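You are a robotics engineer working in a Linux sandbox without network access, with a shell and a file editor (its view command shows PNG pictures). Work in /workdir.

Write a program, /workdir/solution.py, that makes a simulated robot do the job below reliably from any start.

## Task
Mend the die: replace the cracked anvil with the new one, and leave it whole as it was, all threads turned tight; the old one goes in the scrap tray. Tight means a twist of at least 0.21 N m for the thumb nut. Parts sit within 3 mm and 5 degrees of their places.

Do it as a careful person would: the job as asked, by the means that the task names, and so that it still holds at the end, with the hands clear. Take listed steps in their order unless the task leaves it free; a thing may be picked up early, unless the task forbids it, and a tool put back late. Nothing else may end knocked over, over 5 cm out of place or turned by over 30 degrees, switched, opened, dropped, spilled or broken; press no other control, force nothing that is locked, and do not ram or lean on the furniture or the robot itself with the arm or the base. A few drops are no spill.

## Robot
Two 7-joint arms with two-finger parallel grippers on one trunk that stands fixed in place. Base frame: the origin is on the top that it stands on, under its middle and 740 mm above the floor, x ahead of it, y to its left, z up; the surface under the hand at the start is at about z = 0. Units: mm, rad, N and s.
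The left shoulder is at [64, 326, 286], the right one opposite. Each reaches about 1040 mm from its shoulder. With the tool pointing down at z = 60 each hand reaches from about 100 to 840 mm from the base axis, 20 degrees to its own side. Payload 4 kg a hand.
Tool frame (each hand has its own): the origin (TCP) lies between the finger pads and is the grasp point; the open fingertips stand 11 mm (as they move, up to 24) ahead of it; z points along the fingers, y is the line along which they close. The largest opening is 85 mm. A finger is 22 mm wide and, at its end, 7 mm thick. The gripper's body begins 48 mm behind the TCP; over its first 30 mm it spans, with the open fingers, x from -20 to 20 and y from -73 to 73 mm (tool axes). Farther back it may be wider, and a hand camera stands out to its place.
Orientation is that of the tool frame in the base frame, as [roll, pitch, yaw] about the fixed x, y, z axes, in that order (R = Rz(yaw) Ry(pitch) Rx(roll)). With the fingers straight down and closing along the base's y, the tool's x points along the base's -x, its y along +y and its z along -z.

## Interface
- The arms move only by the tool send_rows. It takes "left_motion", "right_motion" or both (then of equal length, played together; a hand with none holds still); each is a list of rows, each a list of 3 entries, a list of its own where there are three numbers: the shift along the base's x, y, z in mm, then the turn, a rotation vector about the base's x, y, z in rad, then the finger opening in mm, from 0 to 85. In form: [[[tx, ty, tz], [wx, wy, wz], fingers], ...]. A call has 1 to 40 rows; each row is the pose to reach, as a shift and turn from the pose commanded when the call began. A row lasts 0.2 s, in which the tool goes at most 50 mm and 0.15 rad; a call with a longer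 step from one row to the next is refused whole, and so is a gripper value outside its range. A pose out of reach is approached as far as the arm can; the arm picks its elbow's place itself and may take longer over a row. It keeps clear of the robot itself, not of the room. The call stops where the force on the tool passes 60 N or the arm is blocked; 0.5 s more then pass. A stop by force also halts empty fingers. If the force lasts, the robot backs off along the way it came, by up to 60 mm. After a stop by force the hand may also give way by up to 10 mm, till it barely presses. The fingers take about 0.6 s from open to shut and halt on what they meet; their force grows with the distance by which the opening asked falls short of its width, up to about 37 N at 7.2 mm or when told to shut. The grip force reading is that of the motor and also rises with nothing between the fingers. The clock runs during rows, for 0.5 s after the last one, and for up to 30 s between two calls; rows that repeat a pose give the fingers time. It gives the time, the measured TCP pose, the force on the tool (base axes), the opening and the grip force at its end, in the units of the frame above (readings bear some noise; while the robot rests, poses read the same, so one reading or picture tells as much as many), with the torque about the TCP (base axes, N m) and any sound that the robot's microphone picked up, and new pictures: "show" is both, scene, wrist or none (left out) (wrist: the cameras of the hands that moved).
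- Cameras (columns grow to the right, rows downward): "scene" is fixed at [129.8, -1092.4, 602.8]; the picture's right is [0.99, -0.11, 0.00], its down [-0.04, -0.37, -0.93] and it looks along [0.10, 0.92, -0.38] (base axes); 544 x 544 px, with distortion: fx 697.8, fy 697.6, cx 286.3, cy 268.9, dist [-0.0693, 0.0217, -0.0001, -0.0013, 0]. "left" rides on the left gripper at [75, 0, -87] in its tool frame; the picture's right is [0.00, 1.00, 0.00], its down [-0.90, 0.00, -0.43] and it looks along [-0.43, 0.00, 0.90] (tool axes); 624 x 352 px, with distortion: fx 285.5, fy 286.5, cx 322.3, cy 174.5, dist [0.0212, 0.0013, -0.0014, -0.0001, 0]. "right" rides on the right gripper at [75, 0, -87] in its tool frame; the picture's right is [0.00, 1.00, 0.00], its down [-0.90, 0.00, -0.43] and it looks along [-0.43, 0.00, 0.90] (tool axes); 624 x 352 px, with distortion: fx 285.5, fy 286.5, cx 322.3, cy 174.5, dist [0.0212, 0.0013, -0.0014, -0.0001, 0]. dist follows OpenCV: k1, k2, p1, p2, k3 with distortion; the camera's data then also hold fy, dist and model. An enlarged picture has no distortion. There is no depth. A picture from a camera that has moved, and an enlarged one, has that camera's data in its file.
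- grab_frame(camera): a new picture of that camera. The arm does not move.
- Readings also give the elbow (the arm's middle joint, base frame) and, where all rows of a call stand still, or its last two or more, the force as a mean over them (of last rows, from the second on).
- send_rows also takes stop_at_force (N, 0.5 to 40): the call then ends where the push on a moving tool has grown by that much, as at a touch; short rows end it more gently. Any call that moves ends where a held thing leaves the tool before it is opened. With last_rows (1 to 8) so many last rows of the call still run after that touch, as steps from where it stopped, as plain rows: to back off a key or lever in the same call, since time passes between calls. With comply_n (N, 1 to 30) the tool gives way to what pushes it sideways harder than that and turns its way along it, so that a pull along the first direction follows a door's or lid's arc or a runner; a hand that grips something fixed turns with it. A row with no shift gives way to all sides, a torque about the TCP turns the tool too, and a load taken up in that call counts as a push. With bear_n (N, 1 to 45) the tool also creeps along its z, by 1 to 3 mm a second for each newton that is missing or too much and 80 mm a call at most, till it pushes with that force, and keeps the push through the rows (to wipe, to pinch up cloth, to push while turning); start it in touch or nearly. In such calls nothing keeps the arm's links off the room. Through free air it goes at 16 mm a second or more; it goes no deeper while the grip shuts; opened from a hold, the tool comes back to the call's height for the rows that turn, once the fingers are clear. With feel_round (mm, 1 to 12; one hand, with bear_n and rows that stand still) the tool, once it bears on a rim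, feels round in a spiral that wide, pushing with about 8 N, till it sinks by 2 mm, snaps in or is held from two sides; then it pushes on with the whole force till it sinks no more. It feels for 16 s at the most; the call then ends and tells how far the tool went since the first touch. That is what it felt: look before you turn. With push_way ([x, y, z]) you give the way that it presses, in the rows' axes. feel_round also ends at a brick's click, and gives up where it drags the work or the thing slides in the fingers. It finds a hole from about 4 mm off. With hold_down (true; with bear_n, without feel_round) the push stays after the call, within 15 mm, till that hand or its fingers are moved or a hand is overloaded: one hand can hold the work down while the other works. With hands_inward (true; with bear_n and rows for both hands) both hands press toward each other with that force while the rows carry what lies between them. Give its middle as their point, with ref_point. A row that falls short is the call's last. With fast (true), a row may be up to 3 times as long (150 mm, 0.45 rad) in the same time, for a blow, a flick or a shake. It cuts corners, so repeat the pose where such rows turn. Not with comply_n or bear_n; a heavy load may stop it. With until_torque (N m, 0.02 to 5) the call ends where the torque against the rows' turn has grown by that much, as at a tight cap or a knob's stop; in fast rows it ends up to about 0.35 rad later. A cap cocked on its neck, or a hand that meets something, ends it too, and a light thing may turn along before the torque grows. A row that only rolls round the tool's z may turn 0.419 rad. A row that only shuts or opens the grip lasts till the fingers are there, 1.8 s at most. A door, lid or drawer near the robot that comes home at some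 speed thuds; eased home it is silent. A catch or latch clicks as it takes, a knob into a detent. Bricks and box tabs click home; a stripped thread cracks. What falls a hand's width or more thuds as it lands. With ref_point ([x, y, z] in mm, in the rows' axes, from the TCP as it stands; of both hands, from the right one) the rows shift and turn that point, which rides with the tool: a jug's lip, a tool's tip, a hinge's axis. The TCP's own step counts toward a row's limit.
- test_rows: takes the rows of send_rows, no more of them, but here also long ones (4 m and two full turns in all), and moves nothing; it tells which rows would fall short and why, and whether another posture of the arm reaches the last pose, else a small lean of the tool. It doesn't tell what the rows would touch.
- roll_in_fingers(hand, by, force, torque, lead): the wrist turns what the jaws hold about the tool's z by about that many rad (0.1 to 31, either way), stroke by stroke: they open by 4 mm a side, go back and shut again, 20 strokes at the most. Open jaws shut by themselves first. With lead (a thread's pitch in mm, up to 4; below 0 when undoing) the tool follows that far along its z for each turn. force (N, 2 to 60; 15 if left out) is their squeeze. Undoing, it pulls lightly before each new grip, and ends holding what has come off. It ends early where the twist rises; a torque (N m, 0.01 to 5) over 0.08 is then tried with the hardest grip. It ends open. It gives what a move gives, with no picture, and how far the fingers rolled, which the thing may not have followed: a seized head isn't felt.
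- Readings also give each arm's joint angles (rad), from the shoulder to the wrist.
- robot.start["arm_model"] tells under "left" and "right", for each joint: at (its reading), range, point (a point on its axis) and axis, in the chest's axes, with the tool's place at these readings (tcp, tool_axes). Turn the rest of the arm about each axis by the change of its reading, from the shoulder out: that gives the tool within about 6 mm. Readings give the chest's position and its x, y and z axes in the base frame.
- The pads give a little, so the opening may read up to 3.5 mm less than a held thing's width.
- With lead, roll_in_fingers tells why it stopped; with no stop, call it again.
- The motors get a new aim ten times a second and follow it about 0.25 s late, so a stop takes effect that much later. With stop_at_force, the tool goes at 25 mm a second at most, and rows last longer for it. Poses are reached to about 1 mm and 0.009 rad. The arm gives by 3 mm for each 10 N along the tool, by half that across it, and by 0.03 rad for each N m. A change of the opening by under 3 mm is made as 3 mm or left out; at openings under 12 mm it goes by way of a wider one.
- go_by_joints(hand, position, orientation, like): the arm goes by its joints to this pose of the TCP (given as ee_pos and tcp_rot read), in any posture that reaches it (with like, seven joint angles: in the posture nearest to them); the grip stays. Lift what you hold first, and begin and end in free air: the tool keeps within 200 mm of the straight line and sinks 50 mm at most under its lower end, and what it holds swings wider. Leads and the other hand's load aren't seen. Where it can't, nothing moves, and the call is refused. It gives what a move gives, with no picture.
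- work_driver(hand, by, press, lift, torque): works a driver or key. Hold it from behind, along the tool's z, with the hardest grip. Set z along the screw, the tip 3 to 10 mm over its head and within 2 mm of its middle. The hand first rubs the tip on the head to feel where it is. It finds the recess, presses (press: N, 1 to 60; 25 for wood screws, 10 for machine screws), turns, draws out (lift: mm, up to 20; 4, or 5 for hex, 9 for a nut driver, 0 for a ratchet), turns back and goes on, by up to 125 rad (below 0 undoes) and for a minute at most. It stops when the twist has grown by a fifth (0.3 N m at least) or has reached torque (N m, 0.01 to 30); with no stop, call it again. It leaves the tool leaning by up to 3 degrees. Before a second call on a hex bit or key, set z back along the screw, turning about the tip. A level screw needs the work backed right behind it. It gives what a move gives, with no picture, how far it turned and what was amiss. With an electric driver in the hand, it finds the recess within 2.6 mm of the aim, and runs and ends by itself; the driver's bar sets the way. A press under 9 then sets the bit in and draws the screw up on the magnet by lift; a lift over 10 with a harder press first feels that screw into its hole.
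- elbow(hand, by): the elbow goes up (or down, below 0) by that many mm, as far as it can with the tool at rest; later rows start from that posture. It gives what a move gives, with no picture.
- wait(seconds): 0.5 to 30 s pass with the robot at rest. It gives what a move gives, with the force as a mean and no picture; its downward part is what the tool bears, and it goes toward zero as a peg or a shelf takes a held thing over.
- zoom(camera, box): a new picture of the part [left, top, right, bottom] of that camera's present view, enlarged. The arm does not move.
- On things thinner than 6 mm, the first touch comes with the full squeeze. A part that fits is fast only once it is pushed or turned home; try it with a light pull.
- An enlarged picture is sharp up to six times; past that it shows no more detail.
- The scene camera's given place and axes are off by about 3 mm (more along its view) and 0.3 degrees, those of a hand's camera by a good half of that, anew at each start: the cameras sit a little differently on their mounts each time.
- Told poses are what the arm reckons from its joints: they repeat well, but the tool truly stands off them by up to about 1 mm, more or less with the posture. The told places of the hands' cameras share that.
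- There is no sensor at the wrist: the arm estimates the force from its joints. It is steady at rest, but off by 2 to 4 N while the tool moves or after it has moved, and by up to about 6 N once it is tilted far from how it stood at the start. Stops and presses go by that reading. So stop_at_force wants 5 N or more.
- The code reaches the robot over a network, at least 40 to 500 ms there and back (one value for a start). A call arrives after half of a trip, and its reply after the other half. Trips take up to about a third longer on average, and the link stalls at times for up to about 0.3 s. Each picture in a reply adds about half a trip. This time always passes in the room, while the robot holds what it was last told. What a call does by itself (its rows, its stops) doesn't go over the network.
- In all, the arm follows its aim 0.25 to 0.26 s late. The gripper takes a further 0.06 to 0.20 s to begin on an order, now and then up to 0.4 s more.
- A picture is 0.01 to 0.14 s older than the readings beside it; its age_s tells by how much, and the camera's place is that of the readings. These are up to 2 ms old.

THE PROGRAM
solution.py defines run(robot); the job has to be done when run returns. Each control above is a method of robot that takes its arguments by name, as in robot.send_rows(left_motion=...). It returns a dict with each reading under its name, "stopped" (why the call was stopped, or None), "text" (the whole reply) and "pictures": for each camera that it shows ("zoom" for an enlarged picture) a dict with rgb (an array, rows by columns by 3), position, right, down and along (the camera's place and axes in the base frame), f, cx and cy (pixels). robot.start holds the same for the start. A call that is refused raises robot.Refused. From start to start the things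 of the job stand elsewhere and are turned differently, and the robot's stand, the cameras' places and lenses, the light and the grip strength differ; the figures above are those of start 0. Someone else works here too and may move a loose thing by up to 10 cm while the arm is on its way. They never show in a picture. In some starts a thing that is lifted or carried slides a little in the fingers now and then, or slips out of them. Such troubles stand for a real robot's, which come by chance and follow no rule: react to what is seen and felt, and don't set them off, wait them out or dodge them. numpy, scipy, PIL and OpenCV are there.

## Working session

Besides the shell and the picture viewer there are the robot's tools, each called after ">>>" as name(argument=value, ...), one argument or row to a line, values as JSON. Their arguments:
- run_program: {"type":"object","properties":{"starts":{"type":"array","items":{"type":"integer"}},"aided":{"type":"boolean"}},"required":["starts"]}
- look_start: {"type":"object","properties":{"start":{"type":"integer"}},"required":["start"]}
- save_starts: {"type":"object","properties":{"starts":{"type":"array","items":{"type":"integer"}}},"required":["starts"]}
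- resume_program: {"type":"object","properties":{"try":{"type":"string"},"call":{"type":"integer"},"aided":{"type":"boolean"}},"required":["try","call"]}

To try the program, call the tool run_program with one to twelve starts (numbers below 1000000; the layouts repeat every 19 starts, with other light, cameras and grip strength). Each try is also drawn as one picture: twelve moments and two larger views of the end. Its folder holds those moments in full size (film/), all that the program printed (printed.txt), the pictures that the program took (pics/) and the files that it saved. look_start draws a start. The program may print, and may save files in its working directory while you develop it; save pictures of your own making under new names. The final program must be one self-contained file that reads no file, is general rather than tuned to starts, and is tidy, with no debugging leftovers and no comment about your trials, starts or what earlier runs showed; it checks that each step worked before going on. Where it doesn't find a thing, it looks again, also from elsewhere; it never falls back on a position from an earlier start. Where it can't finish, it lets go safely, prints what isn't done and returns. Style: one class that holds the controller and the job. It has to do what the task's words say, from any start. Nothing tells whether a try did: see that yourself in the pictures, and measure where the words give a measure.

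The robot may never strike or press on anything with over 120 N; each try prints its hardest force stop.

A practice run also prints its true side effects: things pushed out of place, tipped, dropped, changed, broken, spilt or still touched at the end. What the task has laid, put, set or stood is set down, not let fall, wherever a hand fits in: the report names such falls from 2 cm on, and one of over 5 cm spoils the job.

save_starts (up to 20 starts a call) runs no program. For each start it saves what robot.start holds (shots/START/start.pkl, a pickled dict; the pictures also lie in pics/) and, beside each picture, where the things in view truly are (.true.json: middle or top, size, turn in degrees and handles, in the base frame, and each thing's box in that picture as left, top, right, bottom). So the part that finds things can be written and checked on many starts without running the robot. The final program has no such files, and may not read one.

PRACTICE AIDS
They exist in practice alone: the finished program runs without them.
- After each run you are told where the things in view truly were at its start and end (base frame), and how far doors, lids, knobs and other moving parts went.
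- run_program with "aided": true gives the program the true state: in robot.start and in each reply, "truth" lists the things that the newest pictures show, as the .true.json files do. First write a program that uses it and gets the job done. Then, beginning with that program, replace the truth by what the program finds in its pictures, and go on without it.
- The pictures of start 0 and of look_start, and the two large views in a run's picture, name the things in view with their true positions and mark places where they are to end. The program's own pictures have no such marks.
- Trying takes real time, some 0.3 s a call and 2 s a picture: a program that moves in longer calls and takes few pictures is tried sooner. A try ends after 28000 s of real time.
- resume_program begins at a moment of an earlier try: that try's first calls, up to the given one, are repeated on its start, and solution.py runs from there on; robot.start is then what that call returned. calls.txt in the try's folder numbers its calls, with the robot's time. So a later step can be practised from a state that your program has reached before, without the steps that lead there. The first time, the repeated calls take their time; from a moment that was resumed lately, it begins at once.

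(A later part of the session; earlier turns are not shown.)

```bash
cd /workdir && sed -n 400,800p src/d_class.py
```

```text
                for item in items:
                    shows &= ~blocked(moved, view.camera[:3, 3], item.shape, motion(state) @ item.pose)
                if shows.sum() >= 20:
                    seen.append(view)
                    rims.append((points[shows], ways[shows]))
            return match_edges(seen, rims, frame, spread, state) if seen else (state, 0.0)

        stride = np.r_[np.full(3, 5.0), np.full(3, 7 / np.linalg.norm(points - points.mean(0), axis=1).max())]
        counts = np.floor(2 * spread[:6] / stride).astype(int)
        starts = sorted(itertools.product(*(range(-n, n + 1) for n in counts)), key=np.linalg.norm)
        state, share = np.zeros(12), 0.0
        for start in starts[:80]:
            state, share = max((state, share), attempt(np.r_[start * stride, np.zeros(6)]), key=lambda r: r[1])
            if share > 0.85:
                break
        state, share = attempt(state)
        return share, motion(state), state[6:]

    def measure(self, views, part, spread, axes=np.eye(3)):
        """Corrects the pose of a part from its edges; tells if they matched."""
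        share, motion, _ = self.match(views, [part], spread, axes)
        if share > GOOD_MATCH:
            part.pose = motion @ part.pose
        return share > GOOD_MATCH

    def measure_die(self, views, spread=(6, 6, 0.3, 0, 0, 0.04)):
        """Corrects the pose of the die, and returns the error of the camera's mount."""
        items = [self.shoe] + [item for item in self.things if item.undisturbed]
        share, motion, mount_error = self.match(views, items, spread)
        if share < GOOD_MATCH:
            self.lose(self.shoe)
            raise RuntimeError("the die is not where it was")
        for item in self.die_things():
            item.pose = motion @ item.pose
        return mount_error

    def measure_grip(self):
        """Finds how the held part sits between the fingers; tells if it could be made out."""
        part, views, axes = self.held, [self.look(self.held)], self.tool()[:3, :3]
        firm = self.match(views, [part], (2, 0.4, 0.15, 0, 0.002, 0), axes)
        slid = self.match(views, [part], (5, 0.4, 5, 0, 0.15, 0), axes)
        share, motion, _ = firm if firm[0] > slid[0] - 0.1 else slid
        if share < GOOD_MATCH:
            self.set_fingers(0)
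            return False
        part.pose = motion @ part.pose
        self.grip = np.linalg.inv(self.tool()) @ part.pose
        return True

    def calibrate(self):
        """Finds how the camera sits on the working hand from views of the die from all sides."""
        views = self.look_around(apply(self.shoe.pose, [0, 0, 55]), 220, self.shoe)
        places = []
        for view in views:
            self.measure_die([view], (6, 6, 1.5, 0, 0, 0.04))
            places.append(self.shoe.pose[:3, 3] * (1, 1, 0))
        for item in self.die_things()[::-1]:
            item.pose = shifted(item.pose, np.mean(places, axis=0) - self.shoe.pose[:3, 3])
        self.mount_errors[self.hand] = self.measure_die(views, (3, 3, 0, 0, 0, 0.02, 2, 2, 2, 0.004, 0.004, 0.004))

    def map_bench(self, views):
        """Notes where the bench is bare, and how high the unknown things on it may stand."""
        def seen(masks, height=0.0):
            return np.any([on_map(view, mask, height) for view, mask in zip(views, masks)], axis=0)

        other = [opened(~view.colours["bench"] & ~self.hidden_in(view)) for view in views]
        green = [view.colours["bench"] & ~view.covered for view in views]
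        bare = seen(green)
        taken = opened(seen(other) & ~bare)
        self.free = (self.free | bare) & ~taken
        self.foreign &= ~bare
        self.clutter[bare | (self.relief(4, clutter=False) > 0)] = 0
        if len(views) > 1:
            taken = opened(taken & ~seen([view.colours["floor"] for view in views]))
            for height in (16, 35, 70, 110, 280):
                self.clutter[taken] = height
                taken &= ~seen(green, height)

    def overview(self, ahead):
        """Pictures of the whole bench from both hands, held high and this far ahead."""
        views = []
        for self.hand in SIDES:
            self.openings[self.hand] = 85
            self.follow([shifted(self.aim, max(0, 420 - self.aim[2, 3]) * UP)])
        for self.hand in sorted(SIDES, key=lambda hand: SIDES[hand] * self.tool(hand)[1, 3]):
            side = SIDES[self.hand]
            tool = pose_at(ahead, -300 * side, 460, -side * PI / 2, 0, PI)
            bearing, _, twist, _, _ = polar(self.hand, tool)
            self.command("go_by_joints", hand=self.hand, position=tool[:3, 3].tolist(),
                         orientation=[PI, 0, -side * PI / 2],
                         like=[side * bearing, 0.3, 0, 1.3, 0, 1.6, side * twist])
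        for self.hand in SIDES:
            for shift in (250, -250):
                views.append(self.look())
                self.follow([shifted(self.aim, [0, shift * SIDES[self.hand], 0])])
        return views

    def survey(self):
        """Finds the tray, the die, the leaflet and the new anvil, and maps the bench."""
        views = []
        for ahead in (450, 580, 330):
            views += self.overview(ahead)
            for item in self.things[1:]:
                item.pose = None
            self.spot(self.tray, views)
            if self.spot_die(views):
                if self.spot(self.leaflet, views) and (np.linalg.inv(self.leaflet.pose) @ self.shoe.pose)[1, 3] > 0:
                    self.leaflet.pose = self.leaflet.pose @ pose_at(yaw=PI)
                self.new_anvil.pose = next((pose for _, pose in self.candidates(self.new_anvil, views)), None)
            if all(item.pose is not None for item in self.things):
                break
        if self.shoe.pose is None:
            raise RuntimeError("the die is not to be seen")
        self.map_bench(views)
        self.foreign = self.clutter > 0
        first = self.nearest_hand(*(nut.pose[:3, 3] for nut in self.nuts))
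        self.hand, = set(SIDES) - {first}
        self.use(first)

    def lose(self, item):
        """Forgets where a thing is, and with the die, where the parts on it are."""
        for lost in self.die_things() if item is self.shoe else [item]:
            lost.last_pose, lost.pose = lost.pose, None
        item.on_die = item.undisturbed = False

    def is_gone(self, item, views):
        """Whether the views show bare bench where a thing should be."""
        bare = []
        for view in views:
            inside = silhouette(view, item.shape.solids, item.pose) & ~self.hidden_in(view, [item])
            bare += list(view.colours["bench"][inside] & (view.colours["shade"][inside] > 0.7))
        return len(bare) > 200 and np.mean(bare) > (0.7 if item is self.new_anvil else 0.5)

    def take_stock(self, place, distance=340):
        """Looks over the bench round a place, finds again what has moved or fallen there and maps it anew."""
        views = self.look_around(np.r_[place[:2], 0], distance)
        for item in self.placed_things([self.body]):
            if not item.on_die and self.is_gone(item, views):
                self.lose(item)
        for item in self.things:
            if item.doubtful and item.pose is not None and apart(item.pose, pose_at(*place[:2])) < 200:
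                item.last_pose = item.pose
                self.spot(item, views)
            elif item.pose is None and not item.on_die:
                self.spot(item, views)
        self.map_bench(views)

    def find(self, item):
        """Makes sure that a thing has a place, by looking for it in a widening round if it is lost."""
        for offset, distance in [((0, 0), 340), ((0, 0), 480)] + [(step, 420) for step in ring(220, corners=6)]:
            place = item.last_pose[:2, 3] + offset
            if item.pose is None and np.linalg.norm(place - (450, 0)) < 600:
                self.use(self.nearest_hand(place))
                with contextlib.suppress(RuntimeError):
                    self.take_stock(place, distance)
        if item.pose is None:
            item.false_leads.clear()
            raise RuntimeError(f"the {item.name} is not to be found")

    def examine(self, part, tool):
        """Looks from close by, with the hand turned as in this pose, where exactly an upright part is."""
        if not self.peer(apply(part.pose, [0, 0, part.shape.height]), 185, *polar(self.hand, tool)[2:4]):
            raise RuntimeError(f"no way to look at the {part.name}")
        if part.on_die or part is self.shoe:
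            self.measure_die([self.look(self.shoe)])
        else:
            self.confirm(part, 5)

    def confirm(self, part, leeway):
        """Corrects the pose of an upright part by about this much at most, unless something hides it."""
        points, eye = apply(part.pose, part.shape.rim_points), (self.tool() @ CAMERA_IN_TOOL)[:3, 3]
        hidden = [blocked(points, eye, item.shape, item.pose) for item in self.placed_things([part])]
        if np.any(hidden, axis=0).mean() < 0.4:
            spread = (leeway, leeway, 0.3, 0, 0, 0 if part.shape.round else leeway / 50)
            part.doubtful = not self.measure([self.look(part)], part, spread)
            if part.doubtful:
                raise RuntimeError(f"the {part.name} is not where it was")

    def by_its_punch(self, pose, views):
        """This pose of the punch plate, or the one turned over if the punch clearly shows on the other face."""
        lies = pose, pose @ pose_at(z=46, roll=PI)
        signs = [sum(punch_shows(view, lie, self.hidden_in(view, [self.punch])) for view in views) for lie in lies]
        return lies[int(signs[1] > signs[0] + 1500)]

    def likeliest_lie(self, part, views):
        """Of the lies of a part near its last pose, the one whose outline and edges suit the views best."""
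        trials, relief, middle = [], self.relief(2, [part]), pose_at(*part.shape.middle)

        def attempt(outline, pose):
            part.pose = tidied(part.shape, pose)
            share, motion, _ = self.match(views, [part], (2, 2, 2, 0.04, 0.04, 0.04))
            pose = motion @ part.pose
            rims = apply(pose, part.shape.rim_points)
            in_sight = 1 - np.mean([blocked(rims, view.camera[:3, 3], part.shape, pose) for view in views])
            merit = outline / 2 + share + in_sight * (share - GOOD_MATCH) - self.implausibility(part, pose, relief) / 30
            trials.append(SimpleNamespace(merit=merit, outline=outline, share=share, pose=pose))
            trials.sort(key=lambda trial: -trial.merit)

        found = [entry for entry in self.fallen_candidates(part, views) if apart(entry[1], part.last_pose) < 60]
        for outline, pose in found[:20] + [(0.4, part.last_pose)]:
            attempt(outline, pose)
        for (outline, pose), roll, sink in itertools.product(found[:1], (0, PI), (0, 3, 6)):
            level_lie = pose_at(*(pose @ middle)[:3, 3] - sink * UP, yaw_of(pose), 0, roll)
            attempt(outline - 0.1, level_lie @ np.linalg.inv(middle))
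        for _ in range(300):
            if trials[0].share > SURE_MATCH + 0.07:
                break
            parent = self.dice.choice(trials[:12])
            jolt = self.dice.normal(0, [3.5] * 3 + [6 / np.ptp(part.shape.corners)] * 3)
            attempt(parent.outline, nudged(parent.pose @ middle, jolt) @ np.linalg.inv(middle))
        return next((trial.pose for trial in trials if trial.share > SURE_MATCH), None)

    def inspect(self, part):
        """Finds exactly how a doubtful part lies, whichever way up, from close views all round it."""
        if not part.doubtful:
            return
        part.last_pose, middle = part.pose, apply(part.pose, part.shape.middle)
        self.use(self.nearest_hand(middle))
        views = self.look_around(middle, 210, part)
        pose = self.likeliest_lie(part, views)
        if pose is None:
            part.false_leads.append(middle)
            part.pose, part.on_die = None, False
            raise RuntimeError(f"the {part.name} is not where it seemed to be")
        part.pose = tidied(part.shape, self.by_its_punch(pose, views) if part is self.punch else pose)
        part.doubtful, part.on_die, part.false_leads = False, self.is_guided(part, part.pose), []
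        for view in views:
            self.map_bench([view])

    # ------------------------------------------------------------ choosing poses

    def guided_length(self, part):
        """How far the part slides along the pillars, or into the pocket, on its way to its seat."""
        if part is self.old_anvil or part is self.new_anvil:
            return POCKET_RIM - part.seat[2, 3]
        return STUD_TOP - part.seat[2, 3] - (16 if part is self.punch else 0)

    def over_its_seat(self, part):
        """How high a part on the die stands over its seat."""
        return part.pose[2, 3] - (self.shoe.pose @ part.seat)[2, 3]

    def cheapest(self, options, cloud, relief):
        """Of (cost, tool pose) pairs, the cheapest that the arm reaches and that is clear."""
        for cost, tool in sorted((option for option in options if option[0] < np.inf), key=lambda o: o[0]):
            if self.headroom(tool, cloud, relief) > -0.5:
                return cost, tool
        return np.inf, None

    def at_seat(self, part, hand, grip, width, relief):
        """The cost and the best tool pose for putting a part that is held thus on its seat."""
        options = []
        for turn in np.arange(16) * PI / 8 if part.shape.round else (0, PI):
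            tool = self.shoe.pose @ part.seat @ pose_at(yaw=turn) @ np.linalg.inv(grip)
            reversed_plate = turn > 0 and (part is self.stripper or part is self.punch)
            twisting = abs(polar(hand, tool)[2] - polar(hand, part.pose @ np.linalg.inv(grip))[2])
            cost = effort(hand, tool, self.guided_length(part) + 15) + 4 * reversed_plate + 0.2 * twisting
            options.append((cost, tool))
        return self.cheapest(options, hand_shape(round(width) + 10).cloud, relief - 3 * (part is self.held))

    def at_tray(self, part, hand, grip, width, relief):
        """The cost and the best tool pose for setting a part that is held thus down in the tray."""
        options = []
        for turn, pitch in itertools.product(np.arange(16) * PI / 8, np.arange(-6, 7) * 0.15):
            tool = pose_at(yaw=yaw_of(self.tray.pose) + turn, pitch=pitch, roll=PI)
            for along in (0, -18, 18):
                place = apply(self.tray.pose @ pose_at(yaw=turn), [along, 0, TRAY_FLOOR])
                pose = pose_at(*place) @ standing(part.shape, tool @ grip) @ np.linalg.inv(grip)
                options.append((effort(hand, pose, 45) + 4 * abs(pitch) + abs(along) / 20, pose))
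        cloud = np.r_[hand_shape(round(width) + 10).cloud, apply(grip, part.shape.cloud)]
        return self.cheapest(options, cloud, cv2.dilate(relief, disc(3)))

    def held_at(self, onward):
        """The tool pose that takes the held part to the place that onward plans for, or None."""
        return onward(self.held, self.hand, self.grip, self.width, self.relief(4))[1]

    def grasps(self, part, onward, hands):
        """Ways to take a part, best first; the direct ones can take it on to where onward plans for."""
        relief, close_relief = self.relief(4, [part]), self.relief(2, [part])
        rise = self.guided_length(part) + 15 if part.on_die else 45
        options = []
        for hold in part.shape.holds:
            tool, grip = part.pose @ hold.tool, np.linalg.inv(hold.tool)
            if lean_of(tool) > LEAN_LIMIT or part.on_die and not hold.square:
                continue
            costs = {hand: max(effort(hand, tool, rise), effort(hand, tool @ pose_at(z=-35))) for hand in hands}
            if (min(costs.values()) == np.inf
                    or self.headroom(tool, hand_shape(round(hold.width) + 10).cloud, relief) < -0.3
                    or self.headroom(tool, hand_shape(round(hold.width)).cloud, close_relief) < -0.3):
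                continue
            attitude = resting(part.shape, grip, round(hold.width))
            tilt = 2 * PI if attitude is None else off_upright(part.shape, attitude)
            detour = 7 * bool(onward) + 6 * tilt
            for hand, cost in costs.items():
                further = np.inf
                if onward and hold.square and cost < np.inf:
                    further = onward(part, hand, grip, hold.width, relief)[0] / 2
                cost += hold.cost + min(further, detour) + 2.5 * (hand != self.hand)
                cost += 0.05 * abs(polar(hand, tool)[2] - self.twist())
                if cost < np.inf:
                    options.append(SimpleNamespace(cost=cost, hand=hand, hold=hold, tilt=tilt, direct=further < detour))
        return sorted(options, key=lambda option: option.cost)

    def room(self, part):
        """Map of how far the bench is bare, but for this part, around each place."""
        return inset((self.free | (self.relief(8) > self.relief(8, [part]))) & (self.relief(2, [part]) == 0))

    def free_spots(self, attitude, goal):
        """Poses for the held part on bare bench within reach of the goal, best first and unlike each other."""
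        part, room = self.held, self.room(self.held)
        places = MAP_PLACES[::6, ::6][room[::6, ::6] > 35]
        cost = np.linalg.norm(places - part.pose[:2, 3], axis=1) + np.linalg.norm(places - goal[:2], axis=1) / 2
        for hand in {self.hand, self.nearest_hand(goal)}:
            cost += 4 * np.maximum(0, np.abs(np.linalg.norm(places - SHOULDERS[hand][:2], axis=1) - 470) - 140)
        beside_die = abs(apply(np.linalg.inv(self.shoe.pose), level(places, 0))[:, :2]) - (90, 48)
        cost += 4 * np.maximum(0, 125 - np.linalg.norm(beside_die.clip(0), axis=1))
        cost += 4 * np.maximum(0, 170 - sample(inset(hull_of(opened(self.free))), cells(places)))
        for column in (np.zeros(3), *SHOULDERS.values()):
            cost += 4 * np.maximum(0, 210 - np.linalg.norm(places - column[:2], axis=1))
        loose = self.relief(part.shape.corners[:, 1].max() + 10, self.die_things()) > 0
        way = part.pose[:2, 3] + np.linspace(0.2, 0.9, 8)[:, None, None] * (places - part.pose[:2, 3])
        cost += 25 * sample(loose, cells(way)).sum(0)
        outline = part.shape.cloud[::len(part.shape.cloud) // 60]
        options = []
        for turn in np.arange(-3, 5) * PI / 4:
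            pose = pose_at(yaw=yaw_of(self.aim) - yaw_of(attitude @ np.linalg.inv(self.grip)) + turn) @ attitude
            space = sample(room, cells(places[:, None] + apply(pose, outline)[:, :2])).min(1)
            price = cost + 20 * abs(turn) - 2 * np.minimum(space, 55)
            options += [(price[k], k, pose) for k in np.flatnonzero(space > 26)]
        cloud, relief = hand_shape(round(self.width) + 10).cloud, self.relief(14)
        if tilt_of(attitude) < 1e-3:
            cloud = np.r_[cloud, hand_shape(85).cloud]
        spots = []
        for price, k, pose in sorted(options, key=lambda option: option[0]):
            pose = shifted(pose, np.r_[places[k], 0])
            tool = pose @ np.linalg.inv(self.grip)
            strain = effort(self.hand, tool, 45) - 5 * lean_of(tool)
            if strain < np.inf and abs(polar(self.hand, tool)[2]) < 2.4 and self.headroom(tool, cloud, relief) > -4:
                spots.append((price + 40 * strain, pose))
                if len(spots) > 1000:
                    break
        unlike = []
        for _, pose in sorted(spots, key=lambda spot: spot[0]):
            if all(apart(pose, other) > 50 or not np.allclose(pose[:3, :3], other[:3, :3]) for other in unlike):
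                unlike.append(pose)
        return unlike

    def leads_on(self, pose, onward):
        """Whether the held part, once stood in this pose, can be taken onward or be turned more upright."""
        part, tilt = self.held, off_upright(self.held.shape, pose)
        if 0.02 < tilt < 1 or onward is None and tilt < 1:
            return True
        held_pose, part.pose = part.pose, pose
        best = self.grasps(part, onward, SIDES)[:1]
        part.pose = held_pose
        return any(choice.direct or choice.tilt < tilt - 0.5 for choice in best)

    def shove_starts(self, part, way, length, others, everything):
        """(cost, tool pose) pairs from which the shut fingers can push a part this way."""
        points, fingers = apply(part.pose, part.shape.cloud), hand_shape(0).cloud
        frame = pose_at(*points.mean(0)[:2], yaw=np.arctan2(way[1], way[0]))
        x, y, z = apply(np.linalg.inv(frame), points).T

        def clearance(tool):
            return min(self.headroom(shifted(tool, k * way), fingers, others) for k in np.linspace(0, length, 4))

        for aside in (0, 0.6 * y.min(), 0.6 * y.max()):
            rear = x[abs(y - aside) < 14].min()
            top = z[(abs(y - aside) < 7) & (x < rear + 20)].max(initial=0)
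            for quarter, pitch in itertools.product(range(4), (0, -0.5, 0.5)):
                tool = frame @ pose_at(rear - 17, aside, 0, quarter * PI / 2, pitch, PI) @ pose_at(z=-fingertips(0))
                height = 1.5 - clearance(tool)
                if height < top - 2.5 and self.headroom(shifted(tool, height * UP), fingers, everything) > 0:
                    yield abs(aside) / 3, shifted(tool, height * UP)
        for flip in (0, PI) if part is self.stripper else ():
            in_window = part.pose @ pose_at(0, 0, 1.5 + fingertips(0), flip, 0, PI)
            if lean_of(in_window) < LEAN_LIMIT and clearance(in_window) > 0:
                yield -15, in_window

    def shoves(self, part):
        """Pushes with the shut fingers that take a part into the open, best first."""
        points, room = apply(part.pose, part.shape.cloud), self.room(part)
        others, everything = self.relief(2, [part]), self.relief(2)
        fixed = self.relief(2, [item for item in self.things if item.seat is not None and not item.on_die])

        def runs_into(relief, step):
            shares = [np.mean(points[:, 2] + 3 < sample(relief, cells(points + k * step / 6))) for k in range(7)]
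            return max(shares) > 1.3 * shares[0] + 0.005

        options = []
        for turn, length in itertools.product(np.arange(16) * PI / 8, (40, 70)):
            way = pose_at(yaw=yaw_of(part.pose) + turn)[:3, 0]
            if runs_into(fixed, length * way):
                continue
            gain = sample(room, cells(points + length * way)).clip(0, 50).mean() + self.dice.uniform(0, 10)
            gain -= 20 * runs_into(others, length * way)
            for cost, start in self.shove_starts(part, way, length, others, everything):
                for hand in SIDES:
                    strain = max(effort(hand, start, 45), effort(hand, shifted(start, length * way)))
                    if strain < np.inf:
                        options.append(SimpleNamespace(cost=cost + 3 * strain + 5 * (hand != self.hand) - gain,
                                                       hand=hand, start=start, step=length * way))
```

```bash
cd /workdir && sed -n 800,1160p src/d_class.py
```

```text
                                                       hand=hand, start=start, step=length * way))
        return sorted(options, key=lambda option: option.cost)

    # ------------------------------------------------------------ handling parts

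    def close_on(self, part, width):
        self.set_fingers(0)
        if abs(self.gap - width) > 3.5:
            part.doubtful = not part.undisturbed
            raise RuntimeError(f"the fingers did not close on the {part.name}")

    def reach_for(self, part, hold, width):
        """Brings the open fingers to this pose in a part's frame; tells if the arm has a way there."""
        above = part.pose @ hold @ pose_at(z=-30)
        if not self.travel(above, width + 10):
            return False
        touched = self.aim[2, 3] > above[2, 3] + 1 and self.probe(above, 10)
        if not touched and self.stands(part):
            self.confirm(part, 1.5)
        if touched or self.probe(part.pose @ hold, 10) and self.tool()[2, 3] > (part.pose @ hold)[2, 3] + 3:
            part.doubtful = not part.undisturbed
            raise RuntimeError(f"the fingers met something on the way to the {part.name}")
        return True

    def back_off(self):
        """Opens the fingers a little and draws the hand back."""
        self.held = None
        if self.gap > 3:
            self.set_fingers(self.gap + (0 if self.openings[self.hand] else 10))
        self.probe(self.aim @ pose_at(z=-30), 20)

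    def lift(self):
        """Raises the held part straight up, clear of what is under it or goes through it."""
        sunk = -self.headroom(self.held.pose, self.held.shape.cloud, self.relief(2))
        if self.slide(np.clip(sunk + 6, 15, 90), 30):
            raise RuntimeError(f"the {self.held.name} sticks")

    def shove(self, part):
        """Gently pushes a part that no grip fits into a better place."""
        for push in self.shoves(part)[:15]:
            self.use(push.hand)
            above = push.start @ pose_at(z=-40)
            if self.travel(above, 0):
                if not self.probe(above, 7):
                    self.probe(push.start, 7)
                    self.probe(shifted(self.aim, push.step), 14)
                    self.probe(shifted(self.aim, -push.step / 15) @ pose_at(z=-40), 20)
                self.lose(part)
                return

    def pick(self, part, onward=None):
        """Takes a part off the bench or the die; tells if the grip suits where it is to go on to."""
        choices = self.grasps(part, onward, SIDES)
        if choices:
            self.use(choices[0].hand)
            if part.on_die or self.stands(part):
                self.examine(part, part.pose @ choices[0].hold.tool)
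        if part.on_die and part.shape is NUT:
            tool, width, direct = self.unscrew(part), NUT_WIDTH, False
        else:
            for choice in self.grasps(part, onward, [self.hand])[:15]:
                if self.reach_for(part, choice.hold.tool, choice.hold.width):
                    tool, width, direct = part.pose @ choice.hold.tool, choice.hold.width, choice.direct
                    break
            else:
                if not part.on_die:
                    self.shove(part)
                raise RuntimeError(f"no hand could get at the {part.name}")
            self.close_on(part, width)
        self.held, self.width, self.grip = part, width, np.linalg.inv(tool) @ part.pose
        self.grip[[0, 2], 3] = (np.linalg.inv(self.tool()) @ part.pose)[[0, 2], 3]
        self.lift()
        part.on_die = part.undisturbed = part.fell = False
        return direct

    @staticmethod
    def stands(part):
        """Whether a part is upright on the bench."""
        return tilt_of(part.pose) < 0.02 and abs(part.pose[2, 3]) < 2

    def set_down(self, tool, leeway):
        """Lowers the held part until it stands; lets go and tells so, unless that is too far over this tool pose."""
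        self.probe(shifted(tool, 7 * UP), 8)
        for _ in range(3):
            touched = self.slide(tool[2, 3] - 35 - self.aim[2, 3], 6, pace=2)
            if self.tool()[2, 3] < tool[2, 3] + 3:
                break
        if not touched or self.tool()[2, 3] > tool[2, 3] + leeway:
            self.lift()
            return False
        self.back_off()
        return True

    def hover_over(self, pose):
        """Takes the held part over this pose on the bench; tells if it got there and the bench is still bare."""
        if not self.travel(shifted(pose @ np.linalg.inv(self.grip), 40 * UP)):
            return False
        self.map_bench([self.look()])
        if tilt_of(pose) < 0.02:
            self.measure_grip()
        return sample(self.free, cells(apply(pose, self.held.shape.cloud))).mean() > 0.97

    def put_aside(self, goal, onward=None):
        """Stands the held part on a bare spot of the bench, as near to upright as the grip allows."""
        part = self.held
        for leeway in (4, 4, 4, 25, 25, 25):
            attitude = resting(part.shape, self.grip, round(self.width))
            if attitude is None:
                attitude = standing(part.shape, pose_at(roll=PI) @ self.grip)
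            spots = self.free_spots(attitude, goal)
            if not spots:
                break
            if tilt_of(attitude) > 0.02:
                spots[:6] = self.dice.permutation(spots[:6])
            pose = next((spot for spot in spots[:40] if self.leads_on(spot, onward)), spots[0])
            if self.hover_over(pose) and self.set_down(pose @ np.linalg.inv(self.grip), leeway):
                part.doubtful = tilt_of(pose) > 0.02 or abs(part.pose[2, 3] - pose[2, 3]) > 5
                if not part.doubtful:
                    part.pose = pose
                    self.examine(part, self.aim)
                return
            self.free &= np.linalg.norm(MAP_PLACES - pose[:2, 3], axis=-1) > 40
        raise RuntimeError(f"no free spot for the {part.name}")

    def locate(self, part):
        """Makes sure that it is known exactly how a part lies."""
        self.find(self.shoe)
        self.find(part)
        self.inspect(part)

    def fetch(self, part, onward, goal):
        """Gets a part into a hand that can take it to its goal, by way of the bench if need be."""
        for _ in range(6):
            if self.pick(part, onward):
                return
            self.put_aside(goal, onward)
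            self.locate(part)
        raise RuntimeError(f"the {part.name} can't be brought within reach")

    def grip_nut(self, nut, twist):
        """Brings the open fingers down around a nut on its stud."""
        yaw = polar(self.hand, nut.pose)[0] + twist
        tool = pose_at(*nut.pose[:3, 3], yaw, roll=PI) @ pose_at(z=-3.2 - fingertips(NUT_WIDTH))
        if not self.reach_for(nut, np.linalg.inv(nut.pose) @ tool, NUT_WIDTH):
            raise RuntimeError(f"no hand can get at the {nut.name}")

    def stroke(self, nut, angle):
        """Takes a new grip on a nut and turns it by this angle, up its stud if that is positive."""
        if self.openings[self.hand] == 0:
            self.set_fingers(NUT_WIDTH + 10)
            self.roll_to(-angle / 2)
        self.close_on(nut, NUT_WIDTH)
        self.roll_to(angle / 2, THREAD_PITCH)
        rise = min(angle * THREAD_PITCH / (2 * PI), THREAD_LENGTH - self.over_its_seat(nut))
        nut.pose = shifted(nut.pose, rise * UP)

    def unscrew(self, nut):
        """Turns a nut off its stud, stroke by stroke; ends holding it and returns the tool pose."""
        self.grip_nut(nut, -STROKE_LIMIT)
        nut.undisturbed = False
        for _ in range(16):
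            self.stroke(nut, 2 * STROKE_LIMIT)
            if self.over_its_seat(nut) > THREAD_LENGTH - 0.01:
                start, before = self.aim, self.tool()[2, 3]
                self.slide(4, 12, pace=1)
                if self.tool()[2, 3] > before + 2.5:
                    nut.pose = shifted(nut.pose, (self.tool()[2, 3] - before) * UP)
                    return self.aim
                self.follow([start], 2)
        raise RuntimeError(f"the {nut.name} does not come off")

    def line_up(self, part):
        """Brings the held part exactly over its seat and starts it into the pocket or over the studs."""
        entry = self.guided_length(part)
        self.go_over(self.held_at(self.at_seat), entry + 12)
        tool = self.held_at(self.at_seat) if self.measure_grip() else None
        if tool is None:
            raise RuntimeError(f"the {part.name} sits badly in the fingers")
        self.follow([shifted(tool, (entry + 10) * UP), shifted(tool, (entry + 4) * UP)], 6)
        self.slide(-9, 6, pace=2)

    def insert(self, part, rest):
        """Lowers the held part till it stands this high over its seat, feeling for the way if it catches."""
        self.line_up(part)
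        for _ in range(5):
            height = self.over_its_seat(part)
            if rest + 9 < height < self.guided_length(part) - 3:
                self.slide(rest + 7 - height, 12, pace=4)
            if not self.slide(rest - 6 - self.over_its_seat(part), 7, pace=2) and self.over_its_seat(part) < rest - 4:
                break
            if self.over_its_seat(part) > rest + SEAT_TOLERANCE:
                self.measure_grip()
            if self.over_its_seat(part) <= rest + SEAT_TOLERANCE:
                return
            if apart(part.pose, self.shoe.pose @ part.seat) > 3:
                self.lift()
                self.line_up(part)
            else:
                self.send([[[0, 0, 0], [0, 0, 0], 0]] * 2, None, bear_n=8, feel_round=4)
        raise RuntimeError(f"the {part.name} does not go onto its seat")

    def check_seated(self, part, rest):
        """Looks whether a part stands this high over its seat."""
        part.pose, part.on_die, part.doubtful = shifted(self.shoe.pose @ part.seat, rest * UP), True, True
        self.examine(part, self.aim)
        seated = part.pose
        matched = self.measure([self.look(part)], part, (1.5, 1.5, 1, 0, 0, 0 if part.shape.round else 0.01))
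        if not matched or np.linalg.norm(between(seated, part.pose)[:3]) > 3:
            raise RuntimeError(f"the {part.name} does not seem to be on its seat")
        part.pose, part.doubtful = seated, False

    # ------------------------------------------------------------ the steps of the job

    def take_off(self, part):
        for _ in range(6):
            self.locate(part)
            if not part.on_die and self.stands(part):
                return
            self.pick(part)
            self.put_aside(self.shoe.pose[:3, 3])
        raise RuntimeError(f"the {part.name} can't be stood on the bench")

    def scrap(self, part):
        self.find(self.tray)
        self.locate(part)
        if not self.in_tray(part) or part.fell and self.grasps(part, self.at_tray, SIDES):
            self.fetch(part, self.at_tray, self.tray.pose[:3, 3])
            for _ in range(3):
                self.go_over(self.held_at(self.at_tray), 38)
                before = self.tray.pose
                self.lose(self.tray)
                if not self.spot(self.tray, [self.look()]):
                    raise RuntimeError("the scrap tray is not where it was")
                if apart(before, self.tray.pose) < 12:
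                    break
            self.measure_grip()
            self.go_over(self.held_at(self.at_tray), 38)
            if not self.set_down(self.held_at(self.at_tray), 4):
                raise RuntimeError(f"the {part.name} did not touch down in the tray")
            self.lose(part)
            self.peer(self.tray.pose[:3, 3], 260, *polar(self.hand, self.aim)[2:4])
            part.pose = next((pose for _, pose in self.candidates(part, [self.look()], heights=(TRAY_FLOOR,))), None)
            part.doubtful = True
            if part.pose is None or not self.in_tray(part):
                raise RuntimeError(f"the {part.name} is not to be seen in the tray")

    def in_tray(self, part):
        x, y, z = apply(np.linalg.inv(self.tray.pose) @ part.pose, part.shape.middle)
        return abs(x) < 48 and abs(y) < 40 and z < 32

    def put_on(self, part):
        rest = THREAD_LENGTH if part.shape is NUT else 0.0
        self.locate(part)
        if part.fell or not (part.on_die and self.over_its_seat(part) < rest + SEAT_TOLERANCE):
            self.fetch(part, self.at_seat, self.shoe.pose[:3, 3])
            self.insert(part, rest)
            self.back_off()
            self.check_seated(part, rest)

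    def approach_nut(self, nut, twist):
        """Brings the better hand down around a nut on its stud, after a fresh look at the die."""
        self.find(self.shoe)
        self.use(self.nearest_hand(nut.pose[:3, 3]))
        self.examine(nut, from_polar(self.hand, 0, 400, twist))
        self.grip_nut(nut, twist)

    def run_down(self, nut):
        """Screws a nut down to just over the plate; to tighten one alone would tip the stack."""
        self.find(self.shoe)
        angle = (self.over_its_seat(nut) - 0.6) * 2 * PI / THREAD_PITCH
        strokes = int(np.ceil(angle / (2 * STROKE_LIMIT)))
        if strokes > 0:
            self.approach_nut(nut, angle / strokes / 2)
            for _ in range(strokes):
                self.stroke(nut, -angle / strokes)
            self.back_off()

    def resists(self, nut):
        """Tries a nut with a slow turn in the hardest grip; tells if it takes the checking torque."""
        self.close_on(nut, NUT_WIDTH)
        rows = [[[0, 0, 0], [0, 0, -0.02 * k], 0] for k in range(1, 21)]
        return "torque grew" in (self.send(rows, None, until_torque=CHECKING_TORQUE) or "")

    def tighten(self, nut):
        """Turns a nut on until it has twice shown to be tight."""
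        self.approach_nut(nut, 0.3)
        signs = 0
        for _ in range(6):
            stopped = self.command("roll_in_fingers", hand=self.hand, by=6, force=30, lead=THREAD_PITCH,
                                   torque=TIGHTENING_TORQUE) or ""
            signs += ("torque asked" in stopped or "too hard" in stopped) + self.resists(nut)
            if signs >= 2:
                self.back_off()
                nut.pose = self.shoe.pose @ nut.seat
                return
        raise RuntimeError(f"the {nut.name} does not get tight")

    def check_die(self):
        self.find(self.shoe)
        for part in (self.punch, *self.nuts):
            self.check_seated(part, 0.0)

    def regroup(self):
        """After a setback, frees the hand and looks at what has changed around it."""
        place = self.aim[:3, 3]
        if self.held and not self.held.on_die:
            self.lift()
            self.put_aside(place)
        else:
            self.back_off()
        if self.mount_errors:
            self.take_stock(place)
            self.find(self.shoe)
            self.examine(self.shoe, self.aim)

    def persist(self, step, *parts):
        """Does a step, trying again after setbacks; tells if it got done."""
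        for attempt in range(ATTEMPTS):
            try:
                if attempt:
                    self.regroup()
                step(*parts)
                return True
            except (RuntimeError, self.robot.Refused) as trouble:
                print(f"Setback: {trouble}.")
        return False

    def stand_clear(self):
        """Sets down what the hand may still hold, and takes the hand away."""
        with contextlib.suppress(RuntimeError, self.robot.Refused):
            if self.held:
                self.slide(-self.held.pose[2, 3] - 10, 8, pace=3)
                self.back_off()
        with contextlib.suppress(RuntimeError, self.robot.Refused):
            self.withdraw()

    def mend(self):
        steps = [("find the things", self.survey)]
        steps += [(f"take off the {part.name}", self.take_off, part) for part in reversed(self.stack)]
        steps += [("scrap the cracked anvil", self.scrap, self.old_anvil)]
        for part in (self.new_anvil, *self.stack):
            steps += [(f"put on the {part.name}", self.put_on, part)]
            steps += [(f"run down the {part.name}", self.run_down, part)] if part.shape is NUT else []
        steps += [(f"tighten the {nut.name}", self.tighten, nut) for nut in (*self.nuts[::-1], self.nuts[1])]
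        steps += [("check the die", self.check_die)]
        while steps and self.persist(*steps[0][1:]):
            steps.pop(0)
        self.stand_clear()
        print("Not done: " + ", ".join(step[0] for step in steps) + "." if steps else "The die is mended.")


def run(robot):
    DieMender(robot).mend()
```

```bash
cd /workdir && cat src/z_dev.py && cat dev/build.sh dev/ed.py dev/sm.sh && ls runs | tail -8 && ls runs/026_start52 | head -20 && grep -n "leant" -r runs/026_start52/*.txt | cut -c1-600
```

```text
# ======================= DEV ONLY
import traceback, pickle, time, builtins, os, json, random, glob
CFG = json.load(open("/workdir/dev/cfg.json"))
LOG = open("log.txt", "w")
def log(*a):
    LOG.write(" ".join(np.array2string(np.round(x, 1) + 0.0, separator=",", max_line_width=300, suppress_small=True).replace(" ", "").replace(".,", ",").replace(".]", "]") if isinstance(x, np.ndarray) else (f"{x:.2f}" if isinstance(x, float) else str(x)) for x in a) + "\n"); LOG.flush()
def brief(p):
    return None if p is None else np.r_[p[:3, 3], np.degrees([yaw_of(p), min(tilt_of(p), 999) if p[2, 2] > -0.5 or abs(p[2, 3]) < 0 else tilt_of(p)])]
def mid(item, p=None):
    p = item.pose if p is None else p
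    return None if p is None else np.r_[apply(p, item.shape.middle), np.degrees([yaw_of(p), tilt_of(p)])]
class Spy:
    def __init__(s, robot):
        s.r = robot; s.start = robot.start; s.Refused = robot.Refused; s.n = 0; s.truth = None; s.t = 0
    def __getattr__(s, name):
        def call(**k):
            s.n += 1
            try: r = getattr(s.r, name)(**k)
            except s.Refused as e:
                log("REFUSED", name, e); raise
            if r.get("truth"): s.truth = r["truth"]
            s.t = r.get("time_s", s.t)
            if name == "test_rows" and "fall short" in r["text"]: log("#", s.n, "test_rows:", r["text"][:160].replace("\n", " "))
            return r
        return call
FIELDS = "lenses hand aims openings mount_errors grip width free clutter foreign".split()
class Dev(DieMender):
    pics = 0; drop_at = None; stepno = 0; skip = 0; drops = 0; quiet = False
    def command(self, control, ends_at=None, **k):
        key = self.hand + "_motion"
        if control == "send_rows" and self.held and self.drop_at is not None and "bear_n" not in k:
            n = max(0, int((self.drop_at - self.robot.t) / 0.2))
            if self.drop_r:
                side = [np.hypot(*(self.held.pose[:2, 3] + r[0][:2] - self.shoe.pose[:2, 3])) > self.drop_r for r in [[[0, 0, 0]]] + k[key]]
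                n = max(0, side.index(not side[0]) - 2) if (not side[0]) in side else 999
            if n < len(k[key]):
                rows = [list(r) for r in k[key][:n + 3]]
                for r in rows[n:]: r[2] = self.width + 6
                self.drop_at = None; self.drops += 1; log("CHAOS drop", self.held.name, mid(self.held))
                self.robot.send_rows(**{key: rows + rows[-1:]})
                self.command("send_rows", None, **{key: [[[0, 0, 0], [0, 0, 0], 0]]})
                return "chaos"
        try:
            return super().command(control, ends_at, **k)
        finally:
            r, h = self.reading, self.hand
            extra = [l[:120] for l in r["text"].split("\n") if not l.startswith(("left", "right", "chest", "time_s"))]
            extra = ["TOUCH" if "force on the tool changed" in l else l for l in extra]
            log("#", self.robot.n, f"t{r['time_s']:.0f}", h[0], control[:4].replace("send", ""), len(k.get(key, [])), k.get("stop_at_force", ""), np.r_[self.tool()[:3, 3], np.degrees([yaw_of(self.tool()), lean_of(self.tool())])], "F", np.array(r[h + "_ft_force"]), "g", round(self.gap, 1), *(["T", float(r[h + "_ft_torque"][2])] if self.stepno > 17 else []), *extra)
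    def lift(self):
        self.lifts[self.stepno] = self.lifts.get(self.stepno, 0) + 1
        if CFG.get("chaos") and self.reading[self.hand + "_finger_gap"] > 3 and self.lifts[self.stepno] <= CFG.get("repeat", 1):
            self.drop_at = None
            self.drop_r = self.rng.random() < CFG.get("near", 0) and self.rng.uniform(*CFG.get("radius", (68, 130) if abs(self.held.seat[0, 3]) else (10, 110)))
            if self.rng.random() < CFG["chaos"] and any(w in self.held.name for w in CFG.get("only", [""])):
                self.drop_at = self.robot.t + self.rng.uniform(*CFG.get("when", (1.5, 6)))
        super().lift()
    lifts = {}; drop_r = 0
    def shove(self, part):
        o = self.shoves(part); log("SHOVE", part.name, len(o), *[x for p in o[:1] for x in (p.hand, float(p.cost), p.start[:3, 3], p.step, round(np.degrees(lean_of(p.start))))]); super().shove(part)
    def leads_on(self, pose, onward):
        self.mute = True
        try: return super().leads_on(pose, onward)
        finally: self.mute = False
    mute = False
    def follow(self, w, *a, **k):
        s = super().follow(w, *a, **k); d = between(self.aim, self.tool())
        if len(w) > 2 and not s and (np.linalg.norm(d[:3]) > 2.2 or np.linalg.norm(d[3:]) > 0.015): log("DRIFT", d[:3], np.degrees(d[3:]))
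        return s
    def check_die(self):
        super().check_die()
        for nut in self.nuts[::-1] if CFG.get("breakaway") else ():
            self.approach_nut(nut, 0); self.close_on(nut, NUT_WIDTH); log("BREAKAWAY")
            for k in range(14): self.send([[[0, 0, 0], [0, 0, 0.025], 0]], nudged(self.aim, np.r_[0, 0, 0, 0, 0, 0.025]))
            self.back_off(); break
    def back_off(self):
        self.drop_at = None; super().back_off()
    def look(self, item=None):
        v = super().look(item); Dev.pics += 1; v.id = Dev.pics
        pickle.dump(dict(rgb=v.rgb, camera=v.camera, f=v.f, centre=v.centre, tool=self.tool(), gap=self.gap, zoomed=item is not None, held=self.held and self.held.name, truth=self.robot.truth, poses={t.name: t.pose for t in self.things}, on_die=[t.name for t in self.things if t.on_die]), open(f"v{v.id:03d}.pkl", "wb"))
        return v
    def true_of(self, item):
        key = {"die": "die shoe", "new anvil": "anvil", "leaflet": "die leaflet"}.get(item.name, item.name.rstrip(" 12").replace("spring", "die spring"))
        c = [t for t in self.robot.truth or [] if t["name"] == key and "tilt" in t]
        at = (item.last_pose if item.pose is None else item.pose)[:3, 3]
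        c.sort(key=lambda t: np.hypot(*(np.array(t["centre"][:2]) - at[:2])))
        return "".join(f"true[{','.join(str(int(x)) for x in (*t['centre'], t['yaw'], t['tilt']))}]" for t in c[:1])
    def draw(self, v, items, motion, text):
        im = v.rgb.copy(); im[v.fingers] //= 2
        for it in items:
            if it.pose is None: continue
            cs, _ = cv2.findContours(silhouette(v, it.shape.solids, motion @ it.pose).astype(np.uint8), cv2.RETR_EXTERNAL, cv2.CHAIN_APPROX_SIMPLE)
            cv2.drawContours(im, cs, -1, (0, 255, 255), 1)
            if it.shape.rim_points is not None:
                for u, w in project(v, apply(motion @ it.pose, it.shape.rim_points)):
                    if 0 <= u < im.shape[1] - 1 and 0 <= w < im.shape[0] - 1: cv2.circle(im, (int(round(u * 8)), int(round(w * 8))), 8, (255, 0, 255), -1, shift=3)
        cv2.putText(im, f"{v.id} {items[0].name} {text}", (4, 14), 0, 0.5, (255, 255, 255))
        cv2.imwrite(f"m{v.id:03d}.jpg", im[..., ::-1])
    def match(self, views, items, spread, axes=np.eye(3)):
        share, motion, mount = super().match(views, items, spread, axes)
        if self.quiet: self.notes.append(f"{share:.2f}/{np.degrees(tilt_of(items[0].pose)):.0f}")
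        else:
            log("MEAS", [v.id for v in views], items[0].name, float(share), mid(items[0], motion @ items[0].pose), self.true_of(items[0]), *(("mount", mount[:3], np.degrees(mount[3:]) * 10) if mount.any() else ()))
            self.draw(views[-1], items, motion, f"{share:.2f}")
        return share, motion, mount
    def measure_grip(self):
        g = self.grip; ok = super().measure_grip(); log("GRIP", self.held.name, ok, self.grip[:3, 3] - g[:3, 3], float(np.degrees(pitch_of(self.grip) - pitch_of(g)))); return ok
    def candidates(self, item, views, *a, **k):
        t0 = time.process_time(); f = super().candidates(item, views, *a, **k); self.views = views
        log("CAND", [v.id for v in views], item.name, *[x for s, p in f[:1] for x in (float(s), mid(item, p))], [f"{s:.2f}/{np.degrees(tilt_of(p)):.0f}" for s, p in f[1:5]], self.true_of(item), f"{time.process_time()-t0:.0f}s")
        return f
    def spot(self, item, views):
        ok = super().spot(item, views)
        for v in views: self.draw(v, [item], np.eye(4), "spot")
        return ok
    def inspect(self, part):
        if not part.doubtful: return
        self.use(self.nearest_hand(part.pose[:3, 3])); self.quiet = True; self.notes = []; self.views = []
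        try: super().inspect(part)
        finally:
            self.quiet = False; log("INSP", part.name, mid(part), self.true_of(part), "on_die" * part.on_die, len(self.notes), *sorted(self.notes)[::-1][:4])
            for v in self.views: self.draw(v, [part], np.eye(4), "inspect")
    def grasps(self, part, onward, hands):
        t0 = time.process_time(); g = super().grasps(part, onward, hands)
        if not self.mute: log("GRASP", part.name, len(g), *[x for o in g[:1] for x in (o.hand, float(o.cost), o.hold.width, "direct" * bool(o.direct), "lean", round(np.degrees(lean_of(part.pose @ o.hold.tool))), "swing", round(np.degrees(lean_of(o.hold.tool))))], f"{time.process_time()-t0:.0f}s")
        return g
    def persist(self, step, *parts):
        self.stepno += 1
        if self.stepno < self.skip: return True
        log("STEP", self.stepno, step.__name__, *[p.name for p in parts], "#", self.robot.n, f"t{self.robot.t:.0f}")
        st = {k: getattr(self, k) for k in FIELDS}; st["things"] = [{k: v for k, v in vars(t).items() if k != "shape"} for t in self.things]
        st["clutter"] = self.clutter.astype(np.uint16); st["n"] = self.robot.n; st["lenses"] = {h: self.lenses[h] for h in SIDES}
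        import gzip; pickle.dump(st, gzip.open(f"st{self.stepno:02d}.pkl", "wb"))
        if self.stepno > CFG.get("last", 99): return False
        return super().persist(step, *parts)
def print(*a):
    log("PRINT", *a)
    if not str(a[0]).startswith("Setback"): builtins.print(str(a[0])[:70])
def run(robot):
    spy = Spy(robot); st = None
    if CFG.get("resume"):
        import gzip; r, k = CFG["resume"]; st = pickle.load(gzip.open(f"/workdir/runs/{r}/st{k:02d}.pkl"))
        spy.start = dict(robot.start, pictures=st["lenses"]); spy.n = st["n"]; spy.t = robot.start["time_s"]
    Dev.lifts = {}; d = Dev(spy); d.rng = random.Random(str(robot.start["left_ee_pos"]) + str(robot.start["pictures"].get("scene", {}).get("f") if robot.start.get("pictures") else 0) + str(CFG.get("seed", 0)))
    if st:
        for key in FIELDS: setattr(d, key, st[key])
        d.clutter = d.clutter.astype(np.float32); d.skip = k
        for t, v in zip(d.things, st["things"]): vars(t).update(v)
    try: d.mend()
    except Exception: log(traceback.format_exc()); builtins.print(traceback.format_exc()[-300:])
    log("END", spy.t, spy.n, f"cpu {time.process_time():.0f}")
#!/bin/bash
# build.sh dev|final ['{cfg json}']
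cd /workdir/src
echo "${2:-{\}}" > ../dev/cfg.json
if [ "$1" = final ]; then cat a_geom.py b_vision.py c_arm.py d_class.py > ../solution.py
else cat a_geom.py b_vision.py c_arm.py d_class.py z_dev.py | sed "s|^CFG = json.load.*|CFG = json.loads('''$(cat ../dev/cfg.json)''')|" > ../solution.py; fi
python -m py_compile ../solution.py && wc -l ../solution.py
def sub(f,a,b):
    f={'g':'src/a_geom.py','v':'src/b_vision.py','c':'src/c_arm.py','d':'src/d_class.py','z':'src/z_dev.py'}[f]
    s=open('/workdir/'+f).read(); assert s.count(a)==1,(f,a[:60],s.count(a)); open('/workdir/'+f,'w').write(s.replace(a,b))
#!/bin/bash
# sm.sh BATCH : per run, the drops (true rest pose z/tilt), inspections gone wrong and setbacks
python - "$1" <<'P'
import sys,glob,re
for d in sorted(glob.glob(f'/workdir/runs/{sys.argv[1]}_*')):
    out=[];step=0;last=None
    def add(x):
        global last
        if last!=step: out.append(f'\n  {step}:'); last=step
        out.append(x)
    L=open(d+'/log.txt').read().split('\n')
    for l in L:
        if l.startswith('STEP'): step=l.split()[1]
        elif l.startswith('CHAOS'): add('drop')
        elif l.startswith('SHOVE'): add('SHOVE'+re.search(r' (\d+)( left| right|$)',l)[1])
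        elif l.startswith('INSP'):
            m=re.search(r'\[([^]]*)\] true\[([^]]*)\]',l)
            if m:
                a,b=[[float(x) for x in g.split(',')] for g in m.groups()]; e=sum((p-q)**2 for p,q in zip(a[:3],b[:3]))**.5
                dt=abs(a[4]-b[4]); dt=min(dt,abs(180-a[4]-b[4])) if 'spring' in l or 'stripper' in l else dt
                add(f'({a[4]:.0f}@{a[2]:.0f}'+(f' !{e:.0f}mm,true{b[4]:.0f}@{b[2]:.0f}' if e>3 or dt>8 else '')+')')
            else: add('(?)')
        elif l.startswith('PRINT Setback'):
            t=re.sub(r'the |(thumb nut|spring) \d|cracked anvil|new anvil|\w+ plate|\.$','',l[15:]).replace('  ',' ').strip()
            add('slip' if 'slipped' in t else '<'+t[:45]+'>')
        elif re.match('REFUSED|Traceback|[A-Za-z]*Error|DRIFT',l): add(l[:70])
        elif l.startswith('PRINT'): add(l[6:40])
    s=' '.join(out).replace('drop slip','d'); s=re.sub(r'(<[^>]*> )\1+',r'\1.. ',s)
    print('==',d.split('_')[-1],L[-2][:30],'|'.join(x.strip()[:int(__import__("os").environ.get("W",330))] for x in s.split('\n')))
P
025_start48
025_start55
025_start70
025_start73
026_start44
026_start45
026_start52
026_start53
calls.txt
film
film.png
log.txt
m001.jpg
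m002.jpg
m003.jpg
m004.jpg
m005.jpg
m006.jpg
m007.jpg
m008.jpg
m009.jpg
m011.jpg
m012.jpg
m013.jpg
m015.jpg
m016.jpg
m017.jpg
m019.jpg
runs/026_start52/log.txt:373:# 405 t778 l  10  [409.5,-12.5,63.2,-67.1,39.5] F [-0.9,2.8,0] g 43.70 the left upper arm leant on something, up to 18 N
runs/026_start52/log.txt:374:# 406 t780 l  2 10 [408.9,-12.9,56.9,-67.2,39.4] F [1,1.1,1.3] g 43.70 the left upper arm leant on something, up to 17 N
runs/026_start52/log.txt:375:# 407 t782 l  6 10 [401.1,3.6,33.9,-67.3,39.1] F [0.7,1.8,3] g 43.70 the left upper arm leant on something, up to 22 N
runs/026_start52/log.txt:376:# 408 t783 l  1  [401.4,3.9,33.4,-67.4,38.9] F [-0.9,-0.1,2.7] g 34.00 the left upper arm leant on something, up to 21 N
runs/026_start52/log.txt:377:# 409 t785 l  4 30 [401.4,4.2,35.1,-67.3,38.9] F [1.6,1.9,-0.8] g 34.00 the left upper arm leant on something, up to 37 N stops so far: 1 stopped in row 3 (left hand): the arm was blocked (upper arm on something outside); the commanded pose is now the measur
runs/026_start52/log.txt:379:# 410 t786 l  4 30 [400.5,4.1,49.1,-67.3,39] F [-1,2,-1.7] g 34.00 the left upper arm leant on something, up to 18 N stops so far: 1
runs/026_start52/log.txt:388:# 420 t797 l  17  [515.5,-69.8,75.6,-67.2,49.9] F [-1.1,1,-2.3] g 34.00 the left upper arm leant on something, up to 5 N stops so far: 1
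```

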